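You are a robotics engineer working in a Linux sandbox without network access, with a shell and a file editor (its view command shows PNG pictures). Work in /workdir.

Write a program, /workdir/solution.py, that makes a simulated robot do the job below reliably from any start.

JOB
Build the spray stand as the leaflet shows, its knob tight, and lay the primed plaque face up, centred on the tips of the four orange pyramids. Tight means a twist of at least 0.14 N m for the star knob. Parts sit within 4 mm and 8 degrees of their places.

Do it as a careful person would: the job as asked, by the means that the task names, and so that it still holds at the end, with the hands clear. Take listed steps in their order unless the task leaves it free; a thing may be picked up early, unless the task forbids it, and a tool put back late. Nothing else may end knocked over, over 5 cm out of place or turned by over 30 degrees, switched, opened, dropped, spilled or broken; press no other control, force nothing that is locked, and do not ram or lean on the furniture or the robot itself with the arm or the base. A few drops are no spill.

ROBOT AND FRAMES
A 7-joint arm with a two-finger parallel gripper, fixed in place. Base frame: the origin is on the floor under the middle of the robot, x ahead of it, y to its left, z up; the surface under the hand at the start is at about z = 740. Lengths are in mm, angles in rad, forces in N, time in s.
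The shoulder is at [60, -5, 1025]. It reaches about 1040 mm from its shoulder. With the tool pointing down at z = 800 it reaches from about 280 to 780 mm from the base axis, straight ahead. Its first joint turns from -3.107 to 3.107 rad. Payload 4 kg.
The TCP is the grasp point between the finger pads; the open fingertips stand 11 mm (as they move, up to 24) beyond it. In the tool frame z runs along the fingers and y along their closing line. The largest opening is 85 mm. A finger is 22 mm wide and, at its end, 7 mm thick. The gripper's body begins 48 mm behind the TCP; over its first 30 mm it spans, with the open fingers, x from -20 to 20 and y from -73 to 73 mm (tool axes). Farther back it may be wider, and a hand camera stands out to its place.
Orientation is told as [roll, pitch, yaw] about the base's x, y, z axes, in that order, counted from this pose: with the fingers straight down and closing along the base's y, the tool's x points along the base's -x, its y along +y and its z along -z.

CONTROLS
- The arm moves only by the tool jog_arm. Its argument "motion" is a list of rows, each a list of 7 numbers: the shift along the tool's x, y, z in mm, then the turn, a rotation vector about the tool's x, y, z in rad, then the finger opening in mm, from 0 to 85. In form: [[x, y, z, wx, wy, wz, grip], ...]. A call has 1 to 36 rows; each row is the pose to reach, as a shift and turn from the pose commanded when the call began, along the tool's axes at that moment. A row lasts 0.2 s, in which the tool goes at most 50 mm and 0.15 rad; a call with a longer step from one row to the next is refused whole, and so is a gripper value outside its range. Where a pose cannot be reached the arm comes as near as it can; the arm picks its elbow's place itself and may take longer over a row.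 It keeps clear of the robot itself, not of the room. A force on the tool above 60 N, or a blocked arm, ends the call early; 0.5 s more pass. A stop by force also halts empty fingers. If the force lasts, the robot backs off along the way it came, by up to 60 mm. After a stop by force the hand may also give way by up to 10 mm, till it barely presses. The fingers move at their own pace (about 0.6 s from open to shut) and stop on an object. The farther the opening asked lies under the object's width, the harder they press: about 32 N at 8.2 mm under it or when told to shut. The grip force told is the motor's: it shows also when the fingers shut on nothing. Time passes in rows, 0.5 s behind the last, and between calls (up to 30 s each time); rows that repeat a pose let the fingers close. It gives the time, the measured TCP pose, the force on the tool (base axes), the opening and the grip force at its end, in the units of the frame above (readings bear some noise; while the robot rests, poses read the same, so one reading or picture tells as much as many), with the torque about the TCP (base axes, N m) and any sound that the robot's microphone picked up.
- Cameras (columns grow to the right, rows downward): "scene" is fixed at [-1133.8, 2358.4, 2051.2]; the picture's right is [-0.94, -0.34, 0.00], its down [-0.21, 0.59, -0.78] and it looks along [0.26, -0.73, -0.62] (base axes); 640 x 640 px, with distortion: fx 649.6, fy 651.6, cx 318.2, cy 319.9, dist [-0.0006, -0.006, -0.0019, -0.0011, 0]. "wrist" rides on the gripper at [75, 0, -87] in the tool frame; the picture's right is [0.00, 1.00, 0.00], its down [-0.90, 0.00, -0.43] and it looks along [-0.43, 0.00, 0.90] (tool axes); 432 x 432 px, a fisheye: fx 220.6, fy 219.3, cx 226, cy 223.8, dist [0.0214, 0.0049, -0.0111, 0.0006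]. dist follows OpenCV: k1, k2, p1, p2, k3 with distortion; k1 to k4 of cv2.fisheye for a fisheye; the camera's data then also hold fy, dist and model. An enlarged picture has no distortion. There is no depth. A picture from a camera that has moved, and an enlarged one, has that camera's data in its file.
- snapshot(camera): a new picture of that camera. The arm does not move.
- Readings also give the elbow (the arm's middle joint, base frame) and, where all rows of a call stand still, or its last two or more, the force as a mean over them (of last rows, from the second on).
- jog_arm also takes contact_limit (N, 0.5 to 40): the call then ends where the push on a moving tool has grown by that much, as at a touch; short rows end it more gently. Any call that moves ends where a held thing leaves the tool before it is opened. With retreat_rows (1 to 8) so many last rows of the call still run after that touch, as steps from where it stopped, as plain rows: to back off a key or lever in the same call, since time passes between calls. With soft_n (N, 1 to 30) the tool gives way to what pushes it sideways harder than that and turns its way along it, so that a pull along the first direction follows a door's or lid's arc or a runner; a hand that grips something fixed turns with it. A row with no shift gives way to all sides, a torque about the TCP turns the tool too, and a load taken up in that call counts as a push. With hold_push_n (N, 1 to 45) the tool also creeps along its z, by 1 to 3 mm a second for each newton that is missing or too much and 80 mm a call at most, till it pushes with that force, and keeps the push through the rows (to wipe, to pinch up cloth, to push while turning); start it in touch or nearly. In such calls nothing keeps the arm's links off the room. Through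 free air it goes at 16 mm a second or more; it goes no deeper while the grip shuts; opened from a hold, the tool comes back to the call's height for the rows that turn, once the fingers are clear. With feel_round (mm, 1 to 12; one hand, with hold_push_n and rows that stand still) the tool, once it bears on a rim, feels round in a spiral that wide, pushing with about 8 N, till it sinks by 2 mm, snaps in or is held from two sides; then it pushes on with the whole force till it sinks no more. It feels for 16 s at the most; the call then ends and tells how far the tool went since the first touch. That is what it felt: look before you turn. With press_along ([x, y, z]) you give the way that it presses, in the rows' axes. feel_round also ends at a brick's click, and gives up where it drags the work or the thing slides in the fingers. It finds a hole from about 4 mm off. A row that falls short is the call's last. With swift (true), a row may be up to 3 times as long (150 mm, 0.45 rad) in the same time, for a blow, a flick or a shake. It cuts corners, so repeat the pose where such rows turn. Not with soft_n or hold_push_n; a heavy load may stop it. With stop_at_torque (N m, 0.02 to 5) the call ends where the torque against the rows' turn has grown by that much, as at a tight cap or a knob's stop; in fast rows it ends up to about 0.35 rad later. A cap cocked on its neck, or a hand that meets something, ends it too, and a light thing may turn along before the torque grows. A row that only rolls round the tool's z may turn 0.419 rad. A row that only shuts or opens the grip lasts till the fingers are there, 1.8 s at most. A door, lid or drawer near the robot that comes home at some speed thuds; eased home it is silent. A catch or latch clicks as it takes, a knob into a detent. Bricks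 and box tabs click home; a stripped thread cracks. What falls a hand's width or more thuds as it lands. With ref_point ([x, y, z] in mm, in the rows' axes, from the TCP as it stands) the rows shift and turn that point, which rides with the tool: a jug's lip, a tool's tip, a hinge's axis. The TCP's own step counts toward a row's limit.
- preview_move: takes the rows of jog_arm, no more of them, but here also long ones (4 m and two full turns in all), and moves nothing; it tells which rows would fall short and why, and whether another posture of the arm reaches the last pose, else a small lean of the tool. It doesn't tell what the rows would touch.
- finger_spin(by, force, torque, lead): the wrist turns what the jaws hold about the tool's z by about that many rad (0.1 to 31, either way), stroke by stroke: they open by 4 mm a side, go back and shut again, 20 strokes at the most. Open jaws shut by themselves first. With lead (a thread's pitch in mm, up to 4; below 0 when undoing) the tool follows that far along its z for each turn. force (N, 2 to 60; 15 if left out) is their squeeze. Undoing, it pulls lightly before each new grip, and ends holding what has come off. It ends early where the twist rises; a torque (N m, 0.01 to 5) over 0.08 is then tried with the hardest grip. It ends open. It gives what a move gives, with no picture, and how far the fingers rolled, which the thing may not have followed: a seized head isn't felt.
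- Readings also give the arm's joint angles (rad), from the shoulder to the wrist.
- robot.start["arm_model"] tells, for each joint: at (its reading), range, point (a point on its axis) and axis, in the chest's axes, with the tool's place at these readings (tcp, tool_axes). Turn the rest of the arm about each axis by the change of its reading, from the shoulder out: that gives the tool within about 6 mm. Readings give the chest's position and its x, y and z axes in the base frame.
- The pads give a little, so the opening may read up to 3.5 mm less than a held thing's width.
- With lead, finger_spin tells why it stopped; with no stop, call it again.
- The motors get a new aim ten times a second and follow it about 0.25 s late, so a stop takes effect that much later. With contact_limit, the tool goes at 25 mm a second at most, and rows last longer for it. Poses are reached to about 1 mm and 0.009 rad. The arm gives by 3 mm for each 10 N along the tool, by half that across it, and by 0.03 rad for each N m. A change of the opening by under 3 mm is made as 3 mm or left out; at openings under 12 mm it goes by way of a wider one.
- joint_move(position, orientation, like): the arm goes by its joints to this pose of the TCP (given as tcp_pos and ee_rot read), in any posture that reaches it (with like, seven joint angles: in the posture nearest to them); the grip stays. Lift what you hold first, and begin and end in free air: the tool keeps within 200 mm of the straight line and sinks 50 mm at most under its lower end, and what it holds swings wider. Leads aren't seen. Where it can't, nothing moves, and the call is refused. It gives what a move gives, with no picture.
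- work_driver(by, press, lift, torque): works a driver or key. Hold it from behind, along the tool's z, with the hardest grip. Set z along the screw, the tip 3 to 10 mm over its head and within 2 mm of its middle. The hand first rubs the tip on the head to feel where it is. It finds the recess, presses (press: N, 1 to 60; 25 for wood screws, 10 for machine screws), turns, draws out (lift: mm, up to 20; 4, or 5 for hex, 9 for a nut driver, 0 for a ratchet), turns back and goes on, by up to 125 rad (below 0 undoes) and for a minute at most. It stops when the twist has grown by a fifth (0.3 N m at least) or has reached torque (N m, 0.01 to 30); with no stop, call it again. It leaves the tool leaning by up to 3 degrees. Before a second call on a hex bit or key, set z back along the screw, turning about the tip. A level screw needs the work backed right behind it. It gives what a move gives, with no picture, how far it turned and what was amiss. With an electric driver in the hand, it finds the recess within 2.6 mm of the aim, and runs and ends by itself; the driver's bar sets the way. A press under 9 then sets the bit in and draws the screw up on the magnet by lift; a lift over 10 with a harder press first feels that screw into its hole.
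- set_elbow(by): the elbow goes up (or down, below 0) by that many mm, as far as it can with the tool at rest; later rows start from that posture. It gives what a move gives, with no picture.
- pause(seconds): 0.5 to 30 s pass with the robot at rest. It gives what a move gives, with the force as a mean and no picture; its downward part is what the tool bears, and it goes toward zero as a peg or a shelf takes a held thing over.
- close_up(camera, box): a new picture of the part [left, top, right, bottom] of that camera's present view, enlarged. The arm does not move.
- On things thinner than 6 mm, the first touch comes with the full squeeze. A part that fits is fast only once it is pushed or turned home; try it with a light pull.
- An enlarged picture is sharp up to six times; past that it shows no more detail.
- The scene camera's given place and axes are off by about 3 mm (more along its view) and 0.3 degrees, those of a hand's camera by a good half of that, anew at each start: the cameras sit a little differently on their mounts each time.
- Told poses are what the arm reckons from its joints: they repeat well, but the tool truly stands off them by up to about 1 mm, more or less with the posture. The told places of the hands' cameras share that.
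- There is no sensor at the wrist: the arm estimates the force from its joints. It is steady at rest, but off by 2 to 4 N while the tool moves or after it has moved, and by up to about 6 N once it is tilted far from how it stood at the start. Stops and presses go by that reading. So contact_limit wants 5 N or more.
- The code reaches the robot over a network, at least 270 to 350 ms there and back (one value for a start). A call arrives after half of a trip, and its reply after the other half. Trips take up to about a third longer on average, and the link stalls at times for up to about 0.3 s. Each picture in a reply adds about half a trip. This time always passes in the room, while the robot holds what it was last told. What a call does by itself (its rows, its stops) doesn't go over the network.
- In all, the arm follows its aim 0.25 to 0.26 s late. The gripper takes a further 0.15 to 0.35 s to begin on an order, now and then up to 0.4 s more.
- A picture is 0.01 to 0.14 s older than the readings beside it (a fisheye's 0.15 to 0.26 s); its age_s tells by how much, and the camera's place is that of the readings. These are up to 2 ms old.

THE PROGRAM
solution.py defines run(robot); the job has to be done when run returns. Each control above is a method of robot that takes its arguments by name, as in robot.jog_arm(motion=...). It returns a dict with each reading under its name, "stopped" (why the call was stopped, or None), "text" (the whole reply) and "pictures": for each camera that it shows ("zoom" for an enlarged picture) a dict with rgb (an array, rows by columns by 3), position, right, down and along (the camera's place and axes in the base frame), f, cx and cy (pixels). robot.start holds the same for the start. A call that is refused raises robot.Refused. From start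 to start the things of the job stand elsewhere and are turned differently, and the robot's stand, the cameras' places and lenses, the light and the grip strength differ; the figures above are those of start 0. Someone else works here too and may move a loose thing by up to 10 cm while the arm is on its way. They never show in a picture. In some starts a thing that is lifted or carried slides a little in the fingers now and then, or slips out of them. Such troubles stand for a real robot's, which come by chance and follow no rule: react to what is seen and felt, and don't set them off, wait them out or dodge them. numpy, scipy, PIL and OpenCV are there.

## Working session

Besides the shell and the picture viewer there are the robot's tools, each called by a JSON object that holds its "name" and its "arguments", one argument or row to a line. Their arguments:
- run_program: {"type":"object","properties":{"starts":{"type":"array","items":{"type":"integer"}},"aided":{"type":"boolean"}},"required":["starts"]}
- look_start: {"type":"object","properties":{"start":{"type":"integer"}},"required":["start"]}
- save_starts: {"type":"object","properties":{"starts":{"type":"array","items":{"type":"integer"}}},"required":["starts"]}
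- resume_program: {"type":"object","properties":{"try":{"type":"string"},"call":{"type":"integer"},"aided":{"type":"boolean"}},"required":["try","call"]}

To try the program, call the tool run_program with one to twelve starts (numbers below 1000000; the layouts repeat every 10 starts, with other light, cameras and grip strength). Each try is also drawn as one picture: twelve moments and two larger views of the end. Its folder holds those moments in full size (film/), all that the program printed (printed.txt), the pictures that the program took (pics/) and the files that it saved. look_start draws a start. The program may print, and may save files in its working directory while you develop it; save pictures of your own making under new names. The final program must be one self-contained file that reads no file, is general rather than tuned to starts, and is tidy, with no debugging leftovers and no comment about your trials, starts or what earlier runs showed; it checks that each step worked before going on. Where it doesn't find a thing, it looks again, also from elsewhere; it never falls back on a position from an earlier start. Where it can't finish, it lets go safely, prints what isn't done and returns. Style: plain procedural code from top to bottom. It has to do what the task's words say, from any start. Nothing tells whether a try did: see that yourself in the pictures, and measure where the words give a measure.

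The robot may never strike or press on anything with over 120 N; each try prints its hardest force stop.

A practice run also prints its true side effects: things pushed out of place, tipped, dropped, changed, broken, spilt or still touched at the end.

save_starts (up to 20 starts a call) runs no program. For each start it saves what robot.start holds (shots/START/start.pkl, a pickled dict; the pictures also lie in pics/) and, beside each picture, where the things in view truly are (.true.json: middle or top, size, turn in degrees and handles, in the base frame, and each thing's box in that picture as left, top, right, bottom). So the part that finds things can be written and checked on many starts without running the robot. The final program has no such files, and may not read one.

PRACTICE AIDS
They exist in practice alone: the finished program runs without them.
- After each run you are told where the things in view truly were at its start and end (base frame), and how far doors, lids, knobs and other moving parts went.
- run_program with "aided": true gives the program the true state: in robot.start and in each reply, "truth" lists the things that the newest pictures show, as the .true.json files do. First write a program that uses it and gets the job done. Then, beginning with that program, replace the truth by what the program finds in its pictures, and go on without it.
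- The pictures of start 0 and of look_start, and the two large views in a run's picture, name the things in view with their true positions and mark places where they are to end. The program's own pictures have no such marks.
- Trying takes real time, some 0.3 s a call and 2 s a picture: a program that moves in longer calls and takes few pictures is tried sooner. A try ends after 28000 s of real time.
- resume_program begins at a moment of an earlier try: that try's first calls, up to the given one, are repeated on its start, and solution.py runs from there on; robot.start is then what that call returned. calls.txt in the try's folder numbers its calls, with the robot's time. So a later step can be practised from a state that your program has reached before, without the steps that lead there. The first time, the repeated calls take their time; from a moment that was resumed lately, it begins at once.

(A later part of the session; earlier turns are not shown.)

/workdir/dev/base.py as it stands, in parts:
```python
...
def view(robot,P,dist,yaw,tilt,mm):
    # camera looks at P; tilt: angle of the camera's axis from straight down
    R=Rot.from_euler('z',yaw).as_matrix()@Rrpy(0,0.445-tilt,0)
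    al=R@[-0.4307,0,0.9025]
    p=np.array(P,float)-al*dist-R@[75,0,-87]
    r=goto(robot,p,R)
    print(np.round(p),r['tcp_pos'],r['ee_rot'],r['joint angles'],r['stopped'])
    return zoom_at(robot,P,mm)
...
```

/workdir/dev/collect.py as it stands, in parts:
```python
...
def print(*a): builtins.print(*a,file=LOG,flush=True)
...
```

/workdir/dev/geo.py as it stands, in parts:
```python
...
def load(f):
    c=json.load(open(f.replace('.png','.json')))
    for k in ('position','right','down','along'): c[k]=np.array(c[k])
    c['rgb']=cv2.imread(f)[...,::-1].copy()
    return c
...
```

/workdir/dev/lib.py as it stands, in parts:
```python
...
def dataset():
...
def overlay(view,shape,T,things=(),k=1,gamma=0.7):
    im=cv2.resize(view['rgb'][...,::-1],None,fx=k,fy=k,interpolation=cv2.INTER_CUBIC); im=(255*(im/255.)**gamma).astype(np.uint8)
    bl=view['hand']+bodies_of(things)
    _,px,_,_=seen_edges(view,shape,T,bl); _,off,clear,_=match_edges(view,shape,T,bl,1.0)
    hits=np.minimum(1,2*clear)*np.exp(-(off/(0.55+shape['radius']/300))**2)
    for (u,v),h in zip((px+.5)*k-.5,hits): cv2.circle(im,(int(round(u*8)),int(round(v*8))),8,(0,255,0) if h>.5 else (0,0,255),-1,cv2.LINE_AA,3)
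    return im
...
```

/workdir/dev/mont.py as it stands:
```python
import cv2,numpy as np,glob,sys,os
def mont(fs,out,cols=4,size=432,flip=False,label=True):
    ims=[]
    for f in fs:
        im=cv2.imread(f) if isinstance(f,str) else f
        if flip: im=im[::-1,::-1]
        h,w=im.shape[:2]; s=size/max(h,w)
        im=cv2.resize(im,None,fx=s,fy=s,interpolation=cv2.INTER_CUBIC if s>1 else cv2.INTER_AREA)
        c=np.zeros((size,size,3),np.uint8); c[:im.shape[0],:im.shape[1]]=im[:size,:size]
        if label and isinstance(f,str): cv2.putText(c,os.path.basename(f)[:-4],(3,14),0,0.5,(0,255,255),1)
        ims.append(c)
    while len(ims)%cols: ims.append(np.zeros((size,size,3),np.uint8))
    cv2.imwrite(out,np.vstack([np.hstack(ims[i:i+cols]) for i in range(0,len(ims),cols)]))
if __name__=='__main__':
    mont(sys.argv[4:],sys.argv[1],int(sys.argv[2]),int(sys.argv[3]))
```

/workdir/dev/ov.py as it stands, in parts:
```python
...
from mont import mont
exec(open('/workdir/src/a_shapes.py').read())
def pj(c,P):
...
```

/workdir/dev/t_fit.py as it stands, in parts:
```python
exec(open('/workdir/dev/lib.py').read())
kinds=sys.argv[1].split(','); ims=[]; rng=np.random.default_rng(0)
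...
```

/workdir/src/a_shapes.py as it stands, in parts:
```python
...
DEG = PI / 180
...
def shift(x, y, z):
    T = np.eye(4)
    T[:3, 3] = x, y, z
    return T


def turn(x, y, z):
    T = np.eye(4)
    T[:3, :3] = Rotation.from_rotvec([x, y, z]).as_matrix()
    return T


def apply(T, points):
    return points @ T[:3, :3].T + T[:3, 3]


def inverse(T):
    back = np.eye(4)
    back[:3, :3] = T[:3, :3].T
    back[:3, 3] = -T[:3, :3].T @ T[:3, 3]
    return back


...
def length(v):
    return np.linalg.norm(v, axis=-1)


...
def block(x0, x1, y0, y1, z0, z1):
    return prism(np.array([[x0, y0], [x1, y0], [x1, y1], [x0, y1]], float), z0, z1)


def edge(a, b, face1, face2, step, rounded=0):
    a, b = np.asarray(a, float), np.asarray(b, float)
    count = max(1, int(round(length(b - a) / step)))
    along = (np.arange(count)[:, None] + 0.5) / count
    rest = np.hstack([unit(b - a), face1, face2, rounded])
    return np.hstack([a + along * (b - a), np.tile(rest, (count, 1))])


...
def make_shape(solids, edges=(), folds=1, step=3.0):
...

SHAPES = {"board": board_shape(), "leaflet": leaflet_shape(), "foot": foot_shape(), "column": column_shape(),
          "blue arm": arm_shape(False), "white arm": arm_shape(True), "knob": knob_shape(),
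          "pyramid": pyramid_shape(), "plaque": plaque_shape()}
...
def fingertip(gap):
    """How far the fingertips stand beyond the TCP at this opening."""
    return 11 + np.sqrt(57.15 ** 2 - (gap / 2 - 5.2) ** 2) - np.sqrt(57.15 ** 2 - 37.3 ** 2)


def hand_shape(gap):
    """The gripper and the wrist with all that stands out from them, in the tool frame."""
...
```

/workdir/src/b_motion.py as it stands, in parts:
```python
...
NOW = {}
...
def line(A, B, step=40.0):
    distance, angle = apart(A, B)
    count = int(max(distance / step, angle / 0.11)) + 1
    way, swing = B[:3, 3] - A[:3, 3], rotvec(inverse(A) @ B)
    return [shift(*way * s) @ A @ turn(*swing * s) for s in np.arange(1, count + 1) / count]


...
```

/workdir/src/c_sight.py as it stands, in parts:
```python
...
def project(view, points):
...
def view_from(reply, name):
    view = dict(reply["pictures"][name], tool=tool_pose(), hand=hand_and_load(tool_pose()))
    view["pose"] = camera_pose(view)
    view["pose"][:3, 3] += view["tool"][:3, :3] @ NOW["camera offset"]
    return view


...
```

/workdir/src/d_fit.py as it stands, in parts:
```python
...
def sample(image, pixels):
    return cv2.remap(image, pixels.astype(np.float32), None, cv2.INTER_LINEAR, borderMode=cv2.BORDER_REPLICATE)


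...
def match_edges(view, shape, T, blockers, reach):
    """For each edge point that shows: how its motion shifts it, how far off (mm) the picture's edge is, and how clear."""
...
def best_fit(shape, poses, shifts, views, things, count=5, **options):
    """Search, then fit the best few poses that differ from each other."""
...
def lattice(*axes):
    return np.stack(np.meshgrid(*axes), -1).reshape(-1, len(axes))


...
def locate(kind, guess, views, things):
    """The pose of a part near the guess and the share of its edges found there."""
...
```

View /workdir/pics/a.png

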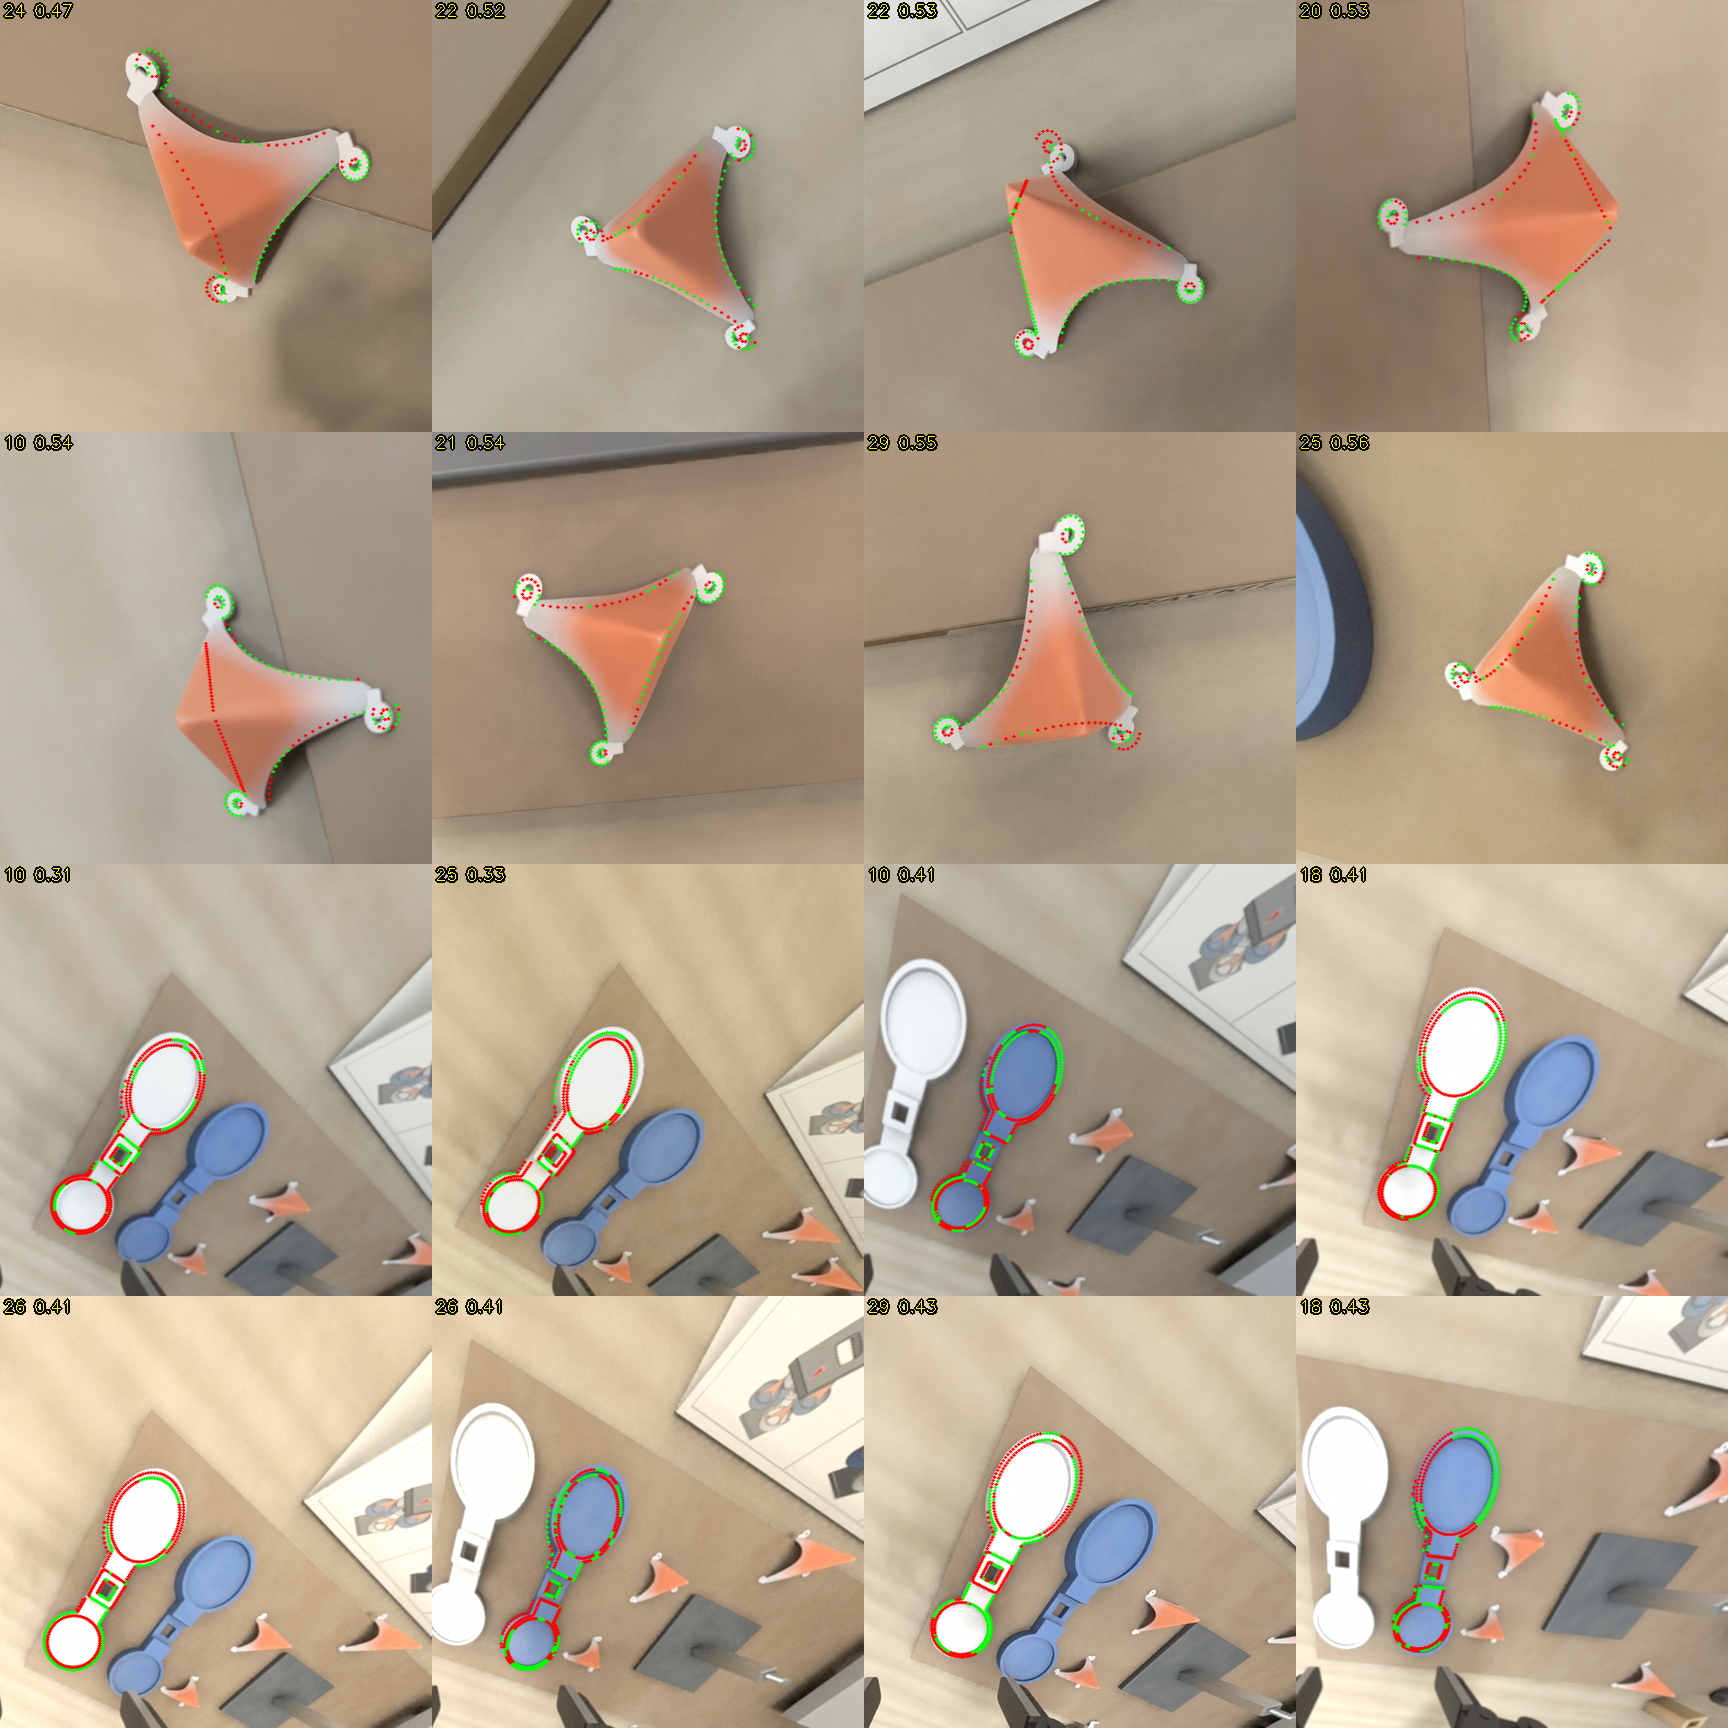

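```bash
cd /workdir; cat > dev/t_cal.py <<'E'
exec(open('/workdir/dev/lib.py').read())
def pads(gap):
    y,z=gap/2,fingertip(gap); X,Y=np.eye(3)[:2]; rows=[]
    for s in (1,-1):
        rows+=[edge([11,s*(y+.5),z],[11,s*(y+6.5),z],X,X,0.5), edge([9,s*y,z],[-6,s*y,z],X,X,1.5), edge([-11,s*y,z-8],[-11,s*y,z-34],X,X,2),
               edge([11,s*(y+7),z-2],[11,s*(y+7),z-30],X,X,2), edge([11,s*(y+.5),z-37.5],[11,s*(y+6.5),z-37.5],X,X,1)]
    rows+=[edge([10,s*8,-49],[10,s*16,-49],X,X,0.7) for s in (1,-1)]
    sh=make_shape([block(-1,1,-1,1,-200,-199)],rows); sh['middle']=np.zeros(3); sh['radius']=0
    return sh
ims=[]
for d in dataset():
    out=[]
    for v in d['fingers']:
        v['hand']=[]; sh=pads(v['gap'])
        a=np.arange(-7,7.1,.7)
        T,q,_=best_fit(sh,[v['tool']],lattice(a,a,a),[v],[],1,loose=np.array([9,9,9,1e-4,1e-4,1e-4]))
        out+=[(inverse(v['tool'])@T)[:3,3],round(q,2),v['gap']]
        ims.append(overlay(v,sh,T,k=2,gamma=.55))
    c=[c for c in d['close'] if c['kind']=='column'][0]; T,q=locate('column',c['guess'],c['views'],[])
    R=c['views'][0]['tool'][:3,:3]
    print(d['name'][9:],*out,'col',R.T@(T[:3,3]-c['truth']['centre']),'cam-tcp',(inverse(c['views'][0]['tool'])@c['views'][0]['pose'])[:3,3]-[75,0,-88],(inverse(v['tool'])@v['pose'])[:3,3]-[75,0,-88])
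mont([i[250:800] for i in ims[4:6]+ims[12:14]],'pics/a.png',2,864)
E
python3 dev/t_cal.py; python3 -c "
import cv2,numpy as np
a=cv2.imread('/workdir/pics/a.png'); cv2.imwrite('/workdir/pics/a.png',np.vstack([a[:550],a[864:1414]]))"
```

```text
10 [-4.58  0.88  3.11] 0.53 85.2 [-2.06 -1.74 -3.14] 0.71 36.3 col [-0.97 -1.99 -0.03] cam-tcp [-0.36 -0.79 -0.28] [-0.41 -0.7  -0.15]
18 [-0.52 -2.3  -4.34] 0.5 85.2 [-0.7  -2.12 -4.31] 0.7 36.0 col [-0.26 -2.5  -1.79] cam-tcp [0.4  0.98 0.05] [ 0.15  0.88 -0.1 ]
20 [ 1.09  2.1  -4.99] 0.58 85.2 [ 0.19  1.76 -4.96] 0.71 36.3 col [ 1.03  1.41 -1.29] cam-tcp [ 0.73 -0.7  -0.22] [ 0.14 -0.8  -0.03]
21 [-1.33 -0.38 -0.49] 0.63 85.1 [-1.32 -0.44 -3.16] 0.71 36.4 col [-0.49 -0.44 -0.53] cam-tcp [0.58 0.71 0.2 ] [0.83 0.5  0.15]
22 [-7.39  1.94  2.94] 0.51 85.2 [-3.07 -0.97 -2.79] 0.71 36.0 col [-2.53 -0.71  0.09] cam-tcp [ 0.49 -0.05  0.35] [ 0.57 -0.36  0.15]
23 [ 3.15  1.3  -5.46] 0.54 85.0 [ 2.64  1.56 -4.52] 0.72 36.4 col [ 3.67  1.01 -2.05] cam-tcp [ 0.96 -0.62 -0.15] [ 0.78 -0.62 -0.1 ]
24 [-0.98  0.24 -7.13] 0.55 85.2 [-2.02 -0.37 -6.71] 0.7 36.0 col [-0.42 -0.92 -4.48] cam-tcp [-0.46  0.5   0.07] [-0.85 -0.1  -0.15]
25 [-0.35 -0.65 -5.78] 0.55 85.1 [-0.69 -0.42 -6.54] 0.71 36.3 col [-0.97 -0.77 -3.18] cam-tcp [ 0.03 -0.41  0.05] [ 0.16 -0.25  0.05]
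26 [-3.94  1.34  4.07] 0.51 85.2 [-0.87 -1.46 -2.  ] 0.73 36.4 col [-0.63 -1.23  0.91] cam-tcp [ 0.45 -0.97  0.05] [-0.07 -1.12 -0.3 ]
27 [-4.21  4.39  3.63] 0.51 85.0 [-0.65  1.47 -2.32] 0.71 35.9 col [-0.13  1.55  1.09] cam-tcp [ 0.3  -0.1  -0.02] [ 0.78 -0.75  0.33]
28 [ 3.27 -0.58  0.37] 0.54 85.1 [ 1.51 -0.09 -2.34] 0.73 36.1 col [ 2.29 -1.07  0.79] cam-tcp [ 1.22 -0.38 -0.1 ] [ 0.73 -0.35 -0.2 ]
29 [ 2.5  -0.13 -5.09] 0.53 85.1 [ 1.21 -0.44 -4.34] 0.73 36.3 col [ 1.97 -0.7  -1.31] cam-tcp [ 0.39 -0.91  0.08] [ 0.28 -0.87  0.03]
```

View /workdir/pics/a.png

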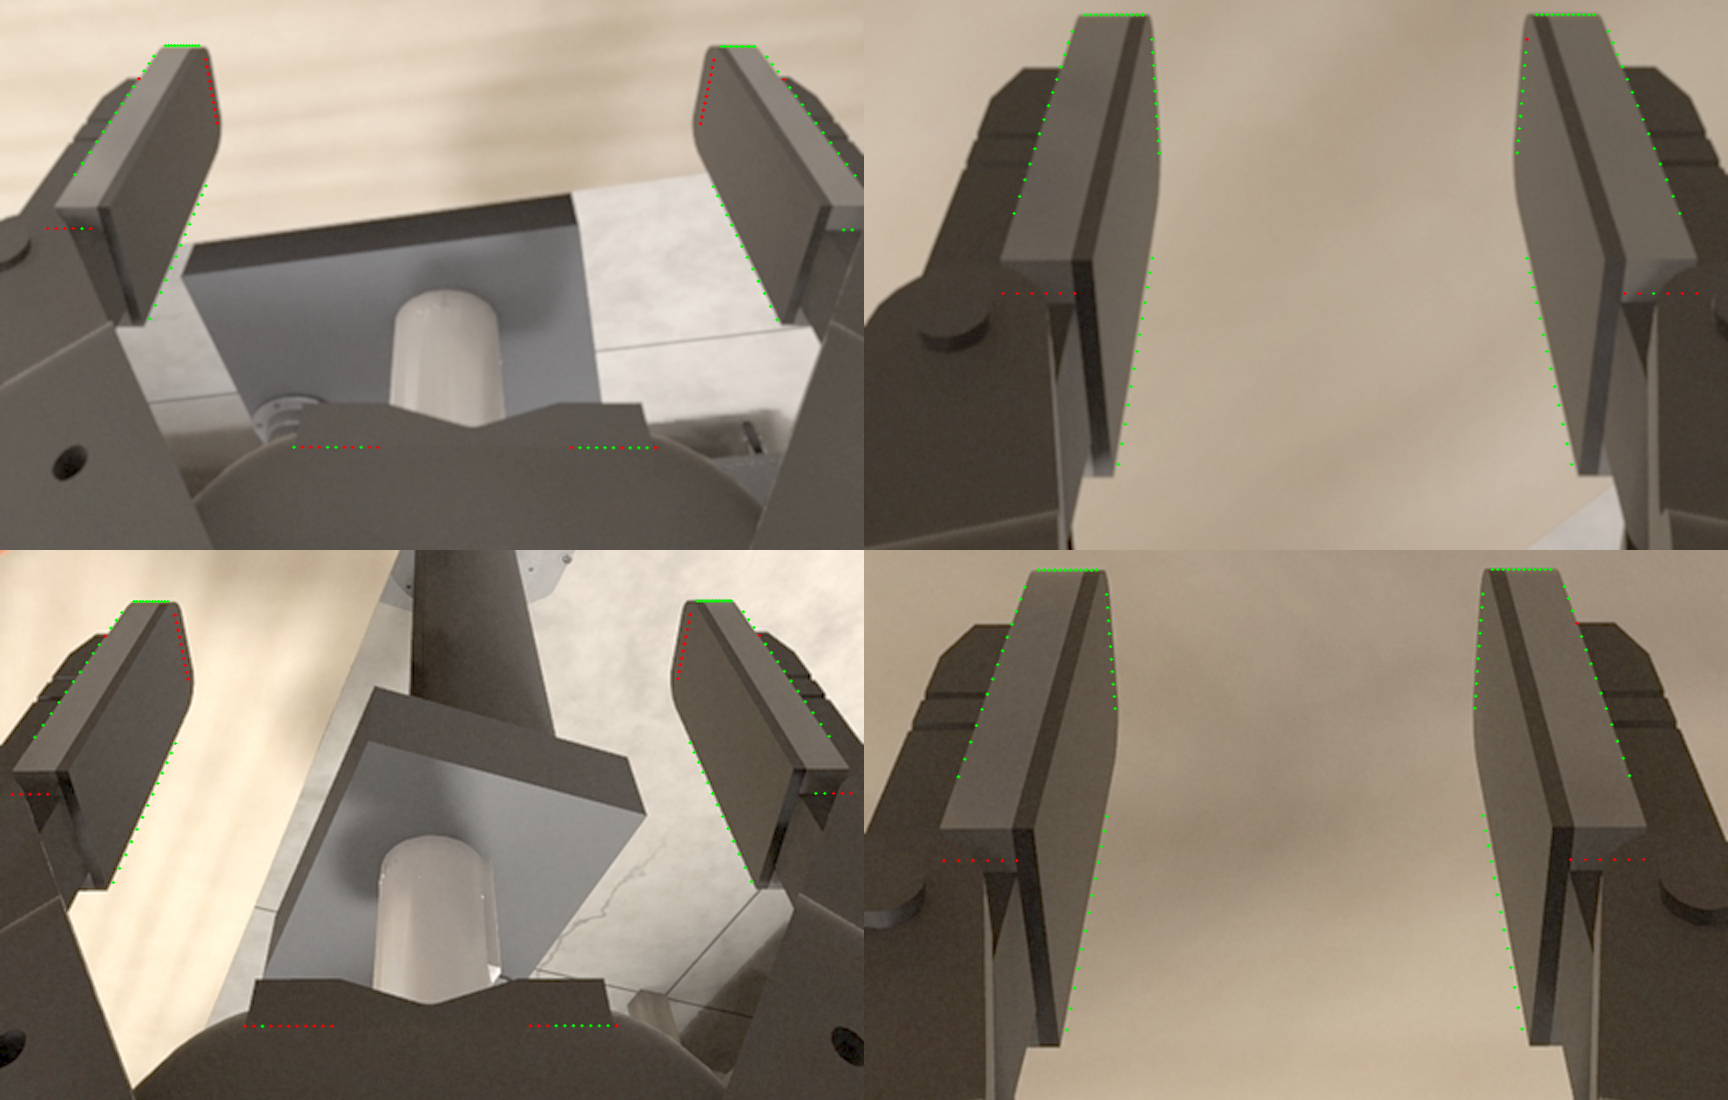

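```bash
cd /workdir; cat > dev/t_cal2.py <<'E'
exec(open('/workdir/dev/lib.py').read())
D=list(dataset())
MOUNT=shift(75,0,-88)@turn(-0.3490,-0.3490,1.5424)
def rebase(v):
    v['told']=v['pose'].copy(); R=v['pose']@inverse(MOUNT); R[:3,3]=v['tool'][:3,3]; v['tool']=R; v['pose']=R@MOUNT
for d in D:
    for v in d['fingers']+[v for c in d['close'] for v in c['views']]: rebase(v)
    o=[]
    for c in d['close']:
        if c['kind'] in('column','knob','plaque') and not c['truth']['tilt']:
            sh=SHAPES[c['kind']]; T,q=locate(c['kind'],c['guess'],c['views'],[])
            e=apply(T,(sh['corners'].min(0)+sh['corners'].max(0))/2)-c['truth']['centre']
            if c['kind']=='plaque': e[2]-=0.5
            o.append(c['views'][0]['tool'][:3,:3].T@e)
    d['o']=np.mean(o,0)
v=[d for d in D if d['name'].endswith('20')][0]; o=v['o']; v=v['fingers'][0]
def bp(X,Y,ax,val):
    u,w=(X+.5)/2-.5,(Y+250+.5)/2-.5
    r=MOUNT[:3,:3]@[(u-v['cx'])/v['f'],(w-v['cy'])/v['f'],1]; c=MOUNT[:3,3]-o
    return c+r*(val-c[ax])/r[ax]
S=[((168,46),(200,46),0,11),((209,58),(219,115),1,-42.5),((213,165),(150,315),1,-42.5),((157,53),(141,75),0,11),((120,325),(143,325),0,-11),
   ((305,404),(385,404),2,-48),((395,406),(465,427),2,-48),((302,410),(298,430),0,6),((122,345),(185,490),0,-19)]
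S=np.array([[bp(*a,ax,val),bp(*b,ax,val)] for a,b,ax,val in S]); print(S.reshape(-1,6))
X=np.eye(3)[0]; cam=MOUNT[:3,3]
def shape_of(S):
    rows=[edge(a*[1,s,1],b*[1,s,1],X,X,length(b-a)/10) for s in (1,-1) for a,b in S]
    return dict(edges=np.vstack(rows),solids=[],middle=np.zeros(3),radius=0,twins=[np.eye(4)])
LO=np.array([9,9,9,1e-4,1e-4,1e-4])
for it in range(5):
    sh=shape_of(S); R=[[] for s in S]; E=[]
    for d in D:
        v=d['fingers'][0]; v['hand']=[]
        T,q,_=fit(sh,v['tool']@shift(*d['o']),[v],loose=LO,reaches=(1.5,1,1,.7,.5)); e=(inverse(v['tool'])@T)[:3,3]; E.append(e-d['o']); d['T']=T; d['q']=q
        for i,(a,b) in enumerate(S):
            for s in (1,-1):
                one=dict(sh,edges=edge(a*[1,s,1],b*[1,s,1],X,X,length(b-a)/10))
                lev,off,cl,w=match_edges(v,one,T,[],1.0)
                if len(off)==10:
                    n=(lev[:,:3]@T[:3,:3])*[1,s,1]; R[i].append(np.where(cl[:,None]>.3,n*off[:,None],np.nan))
    for i in range(len(S)):
        m=np.nanmedian(R[i],0); t=(np.arange(10)+.5)/10; ok=~np.isnan(m[:,0]); p=np.polyfit(t[ok],m[ok],1); S[i,0]+=p[1]; S[i,1]+=p[0]+p[1]
    E=np.array(E); S+=E.mean(0)*[1,0,1]; print(it,E.mean(0),E.std(0),np.round([d['q'] for d in D],2))
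print(S.reshape(-1,6).round(2).tolist()); print(E)
mont([overlay(d['fingers'][0],sh,d['T'],k=2,gamma=.55)[250:800] for d in D[2:4]],'pics/a.png',2,864)
E
python3 dev/t_cal2.py 2>&1 | grep -v Warn; python3 -c "
import cv2,numpy as np
a=cv2.imread('/workdir/pics/a.png'); cv2.imwrite('/workdir/pics/a.png',a[:550])"
```

```text
[[ 11.   -47.57   6.92  11.   -42.28   6.92]
 [  6.32 -42.5   10.18  -6.   -42.5   10.1 ]
 [-11.83 -42.5    3.78 -11.9  -42.5  -24.63]
 [ 11.   -48.62   4.91  11.   -48.85  -1.  ]
 [-11.   -45.55 -26.73 -11.   -42.46 -26.73]
 [  8.04 -15.14 -48.     8.04  -7.64 -48.  ]
 [  7.73  -6.71 -48.     4.41  -0.08 -48.  ]
 [  6.   -15.72 -47.36   6.   -15.77 -49.14]
 [-19.   -48.01 -24.15 -19.   -32.88 -42.02]]
0 [0.41 0.29 0.06] [0.31 0.36 0.21] [0.77 0.72 0.71 0.73 0.74 0.74 0.71 0.71 0.77 0.73 0.73 0.71]
1 [ 0.02  0.31 -0.01] [0.31 0.37 0.2 ] [0.88 0.83 0.84 0.84 0.83 0.89 0.83 0.77 0.91 0.82 0.89 0.84]
2 [-0.    0.32  0.  ] [0.3  0.38 0.2 ] [0.88 0.82 0.83 0.84 0.84 0.89 0.83 0.77 0.91 0.82 0.9  0.85]
3 [-0.    0.32  0.  ] [0.3  0.38 0.2 ] [0.88 0.82 0.83 0.85 0.84 0.89 0.83 0.77 0.91 0.82 0.9  0.85]
4 [-0.    0.32  0.  ] [0.3  0.38 0.2 ] [0.88 0.82 0.83 0.85 0.85 0.89 0.83 0.77 0.9  0.81 0.9  0.85]
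[[11.28, -47.57, 6.87, 11.22, -42.28, 6.83], [6.75, -42.44, 10.26, -5.58, -42.42, 10.19], [-11.22, -42.88, 3.84, -11.29, -42.86, -24.57], [11.49, -48.71, 4.96, 11.39, -48.8, -0.95], [-10.63, -45.55, -26.76, -10.62, -42.46, -26.74], [8.54, -15.14, -47.81, 8.54, -7.64, -47.81], [8.15, -6.71, -47.96, 4.86, -0.07, -47.9], [6.55, -16.24, -47.3, 6.54, -16.25, -49.07], [-18.6, -48.35, -24.38, -18.59, -33.12, -42.17]]
[[-0.34  0.18  0.11]
 [ 0.2   0.06  0.25]
 [ 0.12  0.43 -0.42]
 [-0.25  0.01  0.1 ]
 [ 0.1  -0.14 -0.05]
 [-0.55  0.7   0.12]
 [-0.38  1.14  0.27]
 [ 0.12  0.62 -0.22]
 [ 0.5  -0.19 -0.11]
 [ 0.18  0.21 -0.2 ]
 [ 0.28  0.64  0.07]
 [-0.    0.15  0.1 ]]
```

View /workdir/pics/a.png

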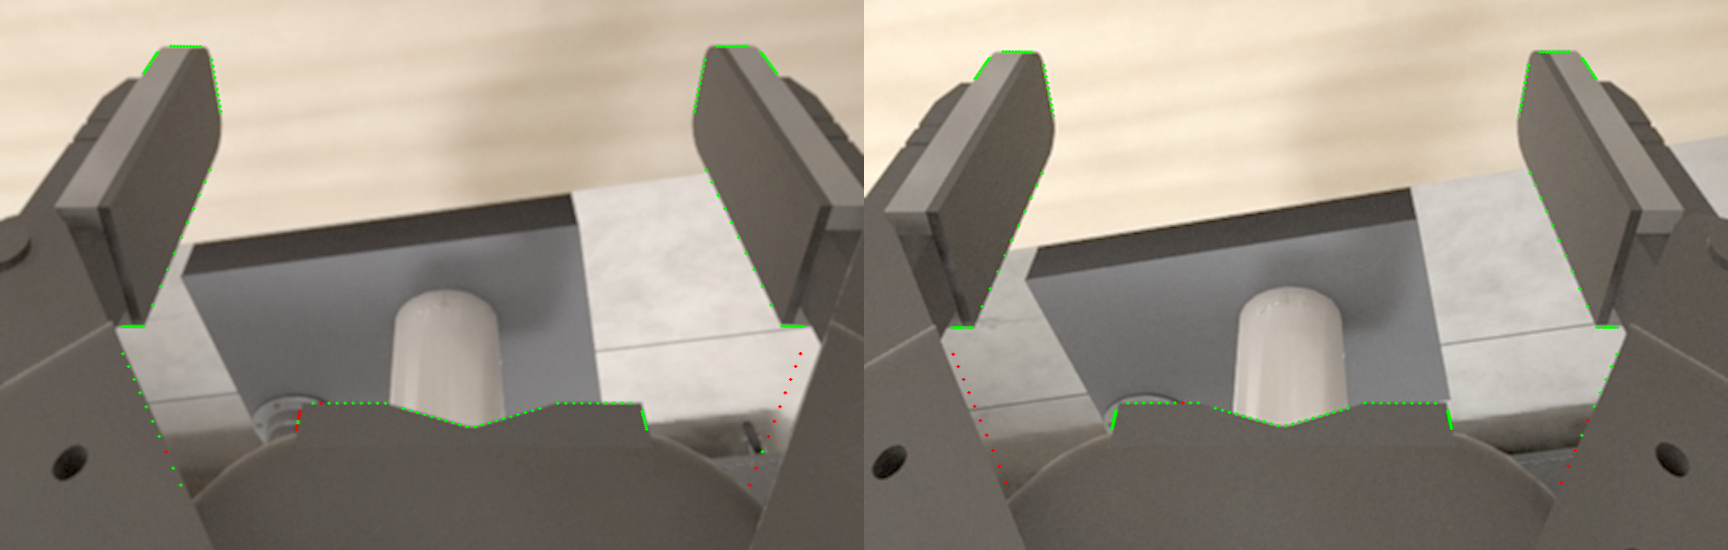

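```bash
cd /workdir; python3 - <<'E'
s=open('src/a_shapes.py').read()
s=s.replace('''SHAPES = {"board"''','''def open_hand_outline():
    """Edges of the pads and the palm of the wide open hand, as its own camera sees them."""
    lines = np.array([[11.28, 47.57, 6.87, 11.22, 42.28, 6.83], [6.75, 42.44, 10.26, -5.58, 42.42, 10.19],
                      [-11.22, 42.88, 3.84, -11.29, 42.86, -24.57], [11.49, 48.71, 4.96, 11.39, 48.8, -0.95],
                      [-10.63, 45.55, -26.76, -10.62, 42.46, -26.74], [8.54, 15.14, -47.81, 8.54, 7.64, -47.81],
                      [8.15, 6.71, -47.96, 4.86, 0.07, -47.9]]).reshape(-1, 2, 3)
    front = np.array([1.0, 0.0, 0.0])
    edges = [edge(a, b, front, front, length(b - a) / 10) for a, b in np.vstack([lines, lines * [1, -1, 1]])]
    return {"edges": np.vstack(edges), "solids": [], "middle": np.zeros(3), "radius": 0, "twins": [np.eye(4)]}


SHAPES = {"board"''')
open('src/a_shapes.py','w').write(s)
s=open('src/c_sight.py').read()
s=s.replace('''view["pose"][:3, 3] += view["tool"][:3, :3] @ NOW["camera offset"]''','''view["pose"][:3, 3] = apply(view["tool"], NOW["mount"][:3, 3])''')
open('src/c_sight.py','w').write(s)
E
cat >> dev/lib.py <<'E'
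def calibrated():
    if os.path.exists('/tmp/cal.pkl'):
        D=pickle.load(open('/tmp/cal.pkl','rb'))
    else:
        D=list(dataset()); a=np.arange(-9,9.1,.75)
        for d in D:
            v=dict(d['fingers'][0],hand=[]); v['pose']=v['pose'].copy(); v['pose'][:3,3]=apply(v['tool'],np.array([75,0,-88.]))
            T,q,_=best_fit(open_hand_outline(),[v['tool']],lattice(a,a,a),[v],[],1,loose=np.array([9,9,9,1e-4,1e-4,1e-4]),reaches=(1.5,1,1,.7,.5))
            d['mount']=np.array([75,0,-88.])-(inverse(v['tool'])@T)[:3,3]; print(d['name'],d['mount'],q)
            for v in d['survey']+[v for c in d['close'] for v in c['views']]: v['pose'][:3,3]=apply(v['tool'],d['mount']); v.pop('hand')
            d.pop('start'); d.pop('fingers')
        pickle.dump(D,open('/tmp/cal.pkl','wb'))
    for d in D:
        for v in d['survey']+[v for c in d['close'] for v in c['views']]: v['hand']=[(hand_shape(v['gap']),v['tool'])]
    return D
def true_pose(t,kind):
    z=t['foot_top_z'][0]; T=shift(*t['centre'][:2],z+25*(kind=='column'))@turn(0,0,t['yaw']*DEG)
    return T@shift(-5.7,0,0) if kind=='pyramid' else T
E
cat > dev/t_pyr.py <<'E'
exec(open('/workdir/dev/lib.py').read())
D=calibrated(); sh=SHAPES['pyramid']
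# mean picture on planes in the pyramid's frame
items=[(v,true_pose(c['truth'],'pyramid')) for d in D for c in d['close'] if c['kind']=='pyramid' and not c['truth']['tilt'] for v in c['views']]
print(len(items))
def on(v,T,P): return sample(v['rgb'],project(v,apply(T,P)))[...,::-1]
g=np.moveaxis(np.mgrid[-45:45:0.2,-45:45:0.2],0,-1)
ims=[]
for z in (2,46): ims.append(np.mean([on(v,T,np.dstack([g[...,1],-g[...,0],np.full(g.shape[:2],z)])) for v,T in items],0).astype(np.uint8))
for v,T in items[::9][:6]:
    im=overlay(v,sh,T,k=2); u=(project(v,apply(T,np.array([0,0,15.])))*2).astype(int); ims.append(im[max(0,u[1]-260):u[1]+260,max(0,u[0]-260):u[0]+260])
mont(ims,'pics/a.png',4,450)
E
python3 dev/t_pyr.py
```

```text
012_start10 [ 83.21   0.92 -98.79] 0.2187904794188055
012_start18 [ 71.76   0.89 -81.79] 0.3233853557014219
014_start20 [ 71.48  -4.05 -82.17] 0.33389032550818254
014_start21 [ 74.77  -0.11 -85.38] 0.3333114253728175
014_start22 [ 85.3    0.91 -96.93] 0.21029715501661828
014_start23 [ 69.34  -0.06 -81.91] 0.3295448387519923
014_start24 [ 75.12   0.47 -83.93] 0.9091020903140521
014_start25 [ 75.31   0.45 -84.68] 0.896689872743506
014_start26 [ 82.15   0.62 -97.02] 0.21991018284395897
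014_start27 [ 82.8   -2.49 -96.86] 0.18958773871493062
014_start28 [ 67.41  -0.24 -85.33] 0.370292531318207
014_start29 [ 70.07  -2.36 -81.65] 0.29851582055811265
86
```

View /workdir/pics/a.png

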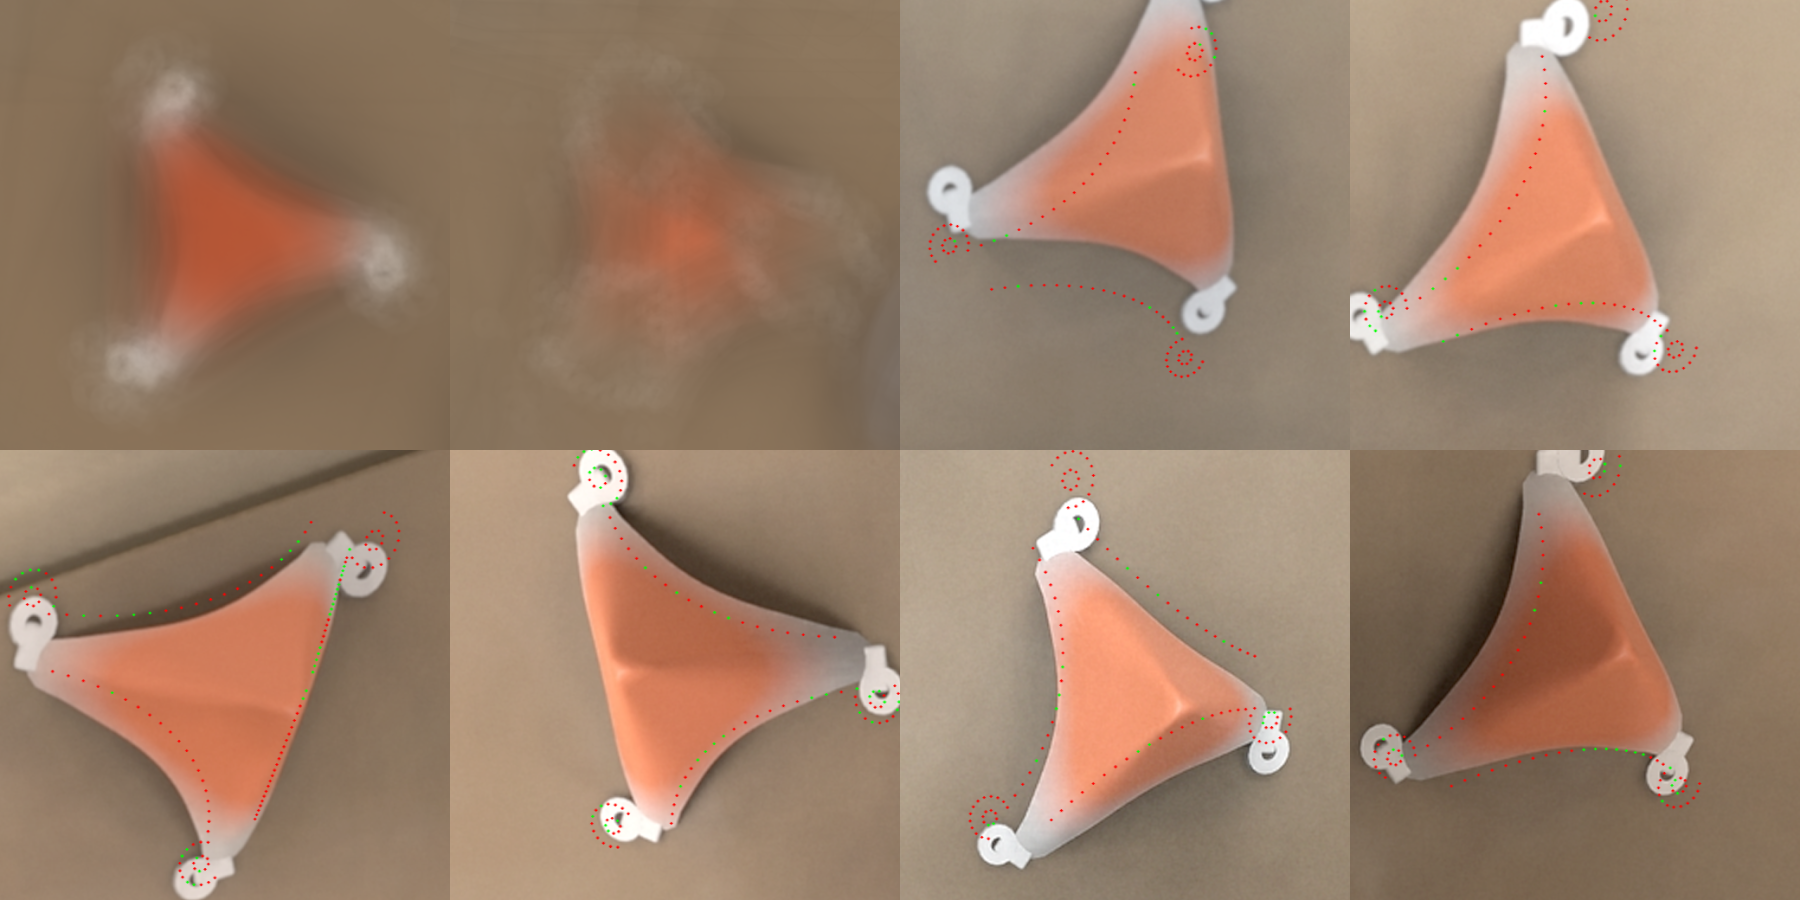

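```bash
cd /workdir; rm /tmp/cal.pkl; python3 - <<'E'
s=open('dev/lib.py').read()
s=s.replace("a=np.arange(-9,9.1,.75)","a=np.arange(-9,9.1,1.5)")
s=s.replace("[v['tool']],lattice(a,a,a),[v],[],1,","[v['tool']@shift(*s) for s in lattice(a[1:-1],a[2:-2],a)],np.zeros((1,3)),[v],[],3,")
open('dev/lib.py','w').write(s)
E
time python3 dev/t_pyr.py
```

```text
012_start10 [ 75.78   0.79 -88.1 ] 0.9020594303312721
012_start18 [ 75.03   3.07 -86.71] 0.8911542280974701
014_start20 [ 74.09  -2.57 -86.22] 0.8860483281769613
014_start21 [ 76.25   0.81 -87.48] 0.9028649732204642
014_start22 [ 77.86   0.83 -87.64] 0.8815973945176405
014_start23 [ 72.34  -2.18 -86.43] 0.9133385457769373
014_start24 [ 75.12   0.46 -83.93] 0.9090422184986332
014_start25 [ 75.37   0.5  -84.71] 0.9006954252579049
014_start26 [ 75.     0.59 -89.3 ] 0.8976663261948904
014_start27 [ 75.54  -2.24 -88.64] 0.9118168474890301
014_start28 [ 73.25  -0.14 -88.92] 0.8841834600261231
014_start29 [ 73.23  -0.27 -86.45] 0.9197843874219386
86
real	0m7.152s
user	0m6.661s
sys	0m0.833s
```

View /workdir/pics/a.png

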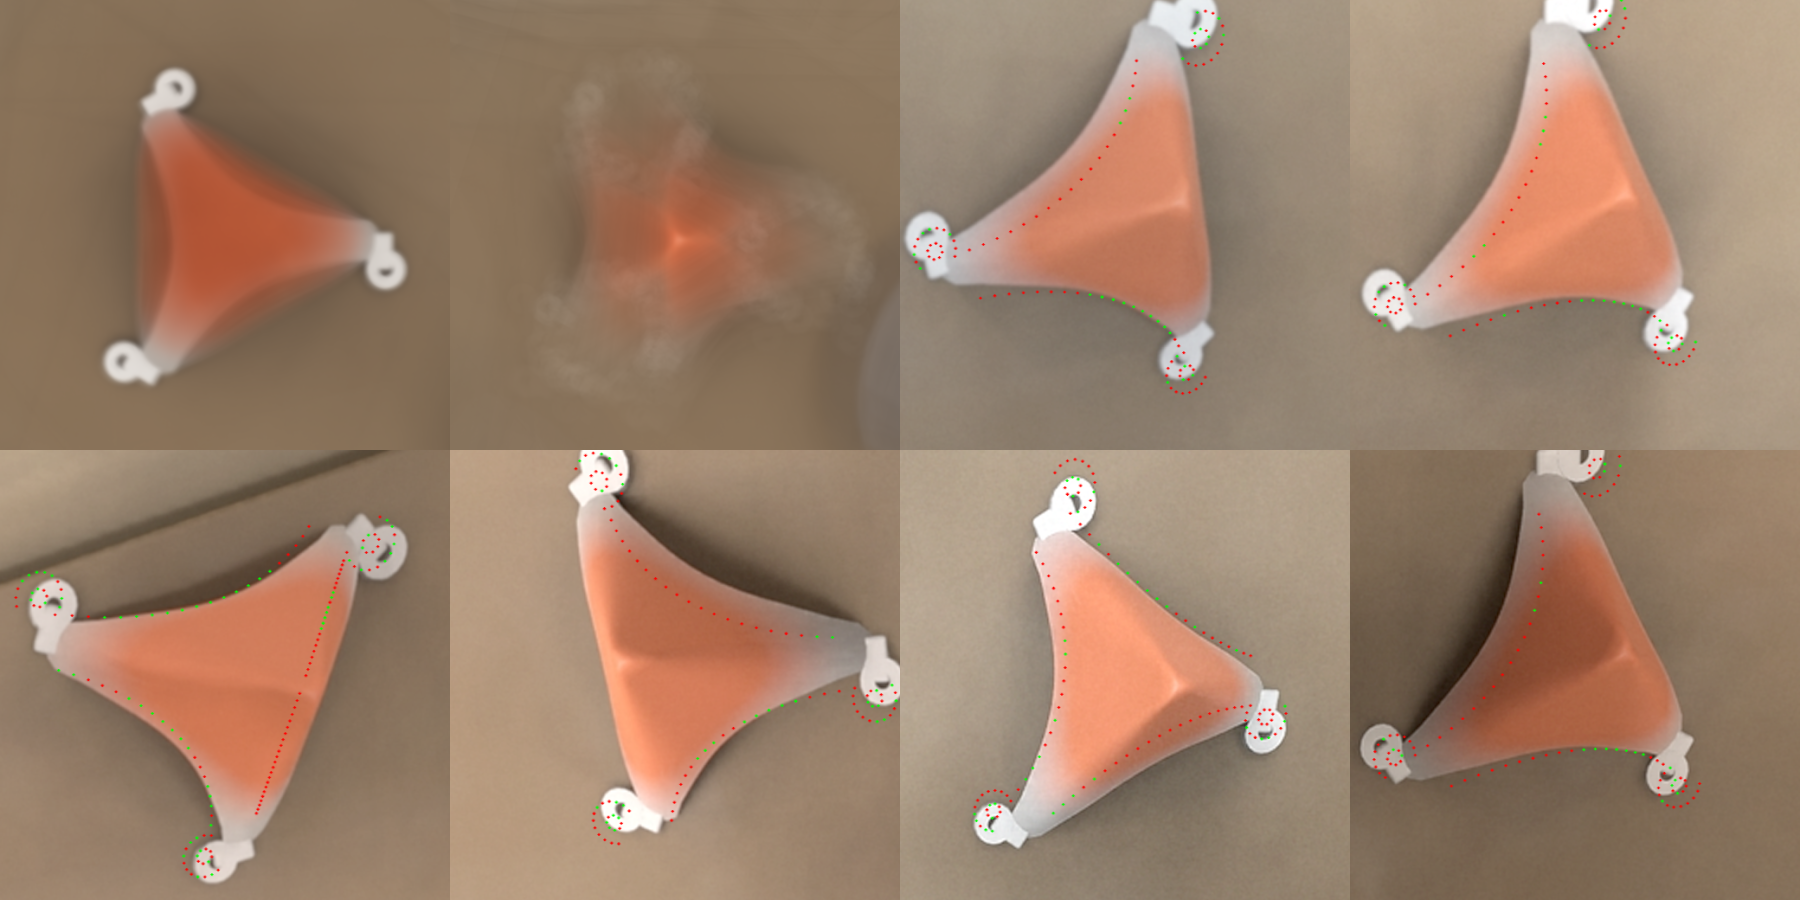

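```bash
cd /workdir; sed -i 's/T@shift(-5.7,0,0) if/T@shift(-5.1,-3.0,0) if/' dev/lib.py; cat > dev/t_pyr.py <<'E'
exec(open('/workdir/dev/lib.py').read())
D=calibrated(); sh=SHAPES['pyramid']
items=[(v,true_pose(c['truth'],'pyramid')) for d in D for c in d['close'] if c['kind']=='pyramid' and not c['truth']['tilt'] for v in c['views']]
def on(v,T,P): return sample(v['rgb'],project(v,apply(T,P)))[...,::-1].astype(float)
ims=[]
g=np.moveaxis(np.mgrid[-12:8:0.04,22:42:0.04],0,-1)[::-1]
ims.append(np.mean([on(v,T@tw,np.dstack([g[...,1],g[...,0],np.full(g.shape[:2],2.0)])) for v,T in items for tw in sh['twins']],0).astype(np.uint8))
for x in range(22,42,2): cv2.line(ims[0],((x-22)*25,0),((x-22)*25,500),(0,0,0) if x%10==0 else (90,90,90),1); cv2.line(ims[0],(0,(x-22)*25),(500,(x-22)*25),(0,0,0) if x==30 else (90,90,90),1)
# silhouette carving in cuts x=const.. as mean "is pyramid" by minimum over views
def fg(v):
    l=np.log(cv2.GaussianBlur(v['rgb'].astype(np.float32),(0,0),1)+4); c=l[...,0]-l[...,2]; c2=l[...,0]-2*l[...,1]+l[...,2]
    return ((c2>np.median(c2)+0.045)|(c<np.median(c)-0.13)).astype(np.float32)
for v,T in items: v['fg']=fg(v)
g=np.moveaxis(np.mgrid[-5:55:0.15,-25:40:0.15],0,-1)[::-1]
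m=np.mean([sample(v['fg'],project(v,apply(T@tw,np.dstack([g[...,1],0*g[...,0],g[...,0]])))) for v,T in items for tw in sh['twins']],0)
im=cv2.cvtColor((255*m**8).astype(np.uint8),cv2.COLOR_GRAY2BGR)
for x in range(-20,40,10): cv2.line(im,(int((x+25)/.15),0),(int((x+25)/.15),500),(0,0,255),1); cv2.line(im,(0,int((55-x-20)/.15)),(500,int((55-x-20)/.15)),(0,0,255),1)
ims.append(im)
for v,T in items[::9][:6]:
    im=overlay(v,sh,T,k=2); u=(project(v,apply(T,np.array([0,0,12.])))*2).astype(int); ims.append(im[max(0,u[1]-280):u[1]+280,max(0,u[0]-280):u[0]+280])
mont(ims,'pics/a.png',4,450)
E
python3 dev/t_pyr.py; python3 dev/mont.py pics/b.png 5 360 $(ls runs/009_start1/pics/*zoom.png | head -5) $(ls runs/007_start1/pics/*zoom.png | head -5); python3 -c "
import cv2,numpy as np
cv2.imwrite('/workdir/pics/a.png',np.vstack([cv2.imread('/workdir/pics/a.png'),cv2.imread('/workdir/pics/b.png')]))"
```

```text
(no output)
```

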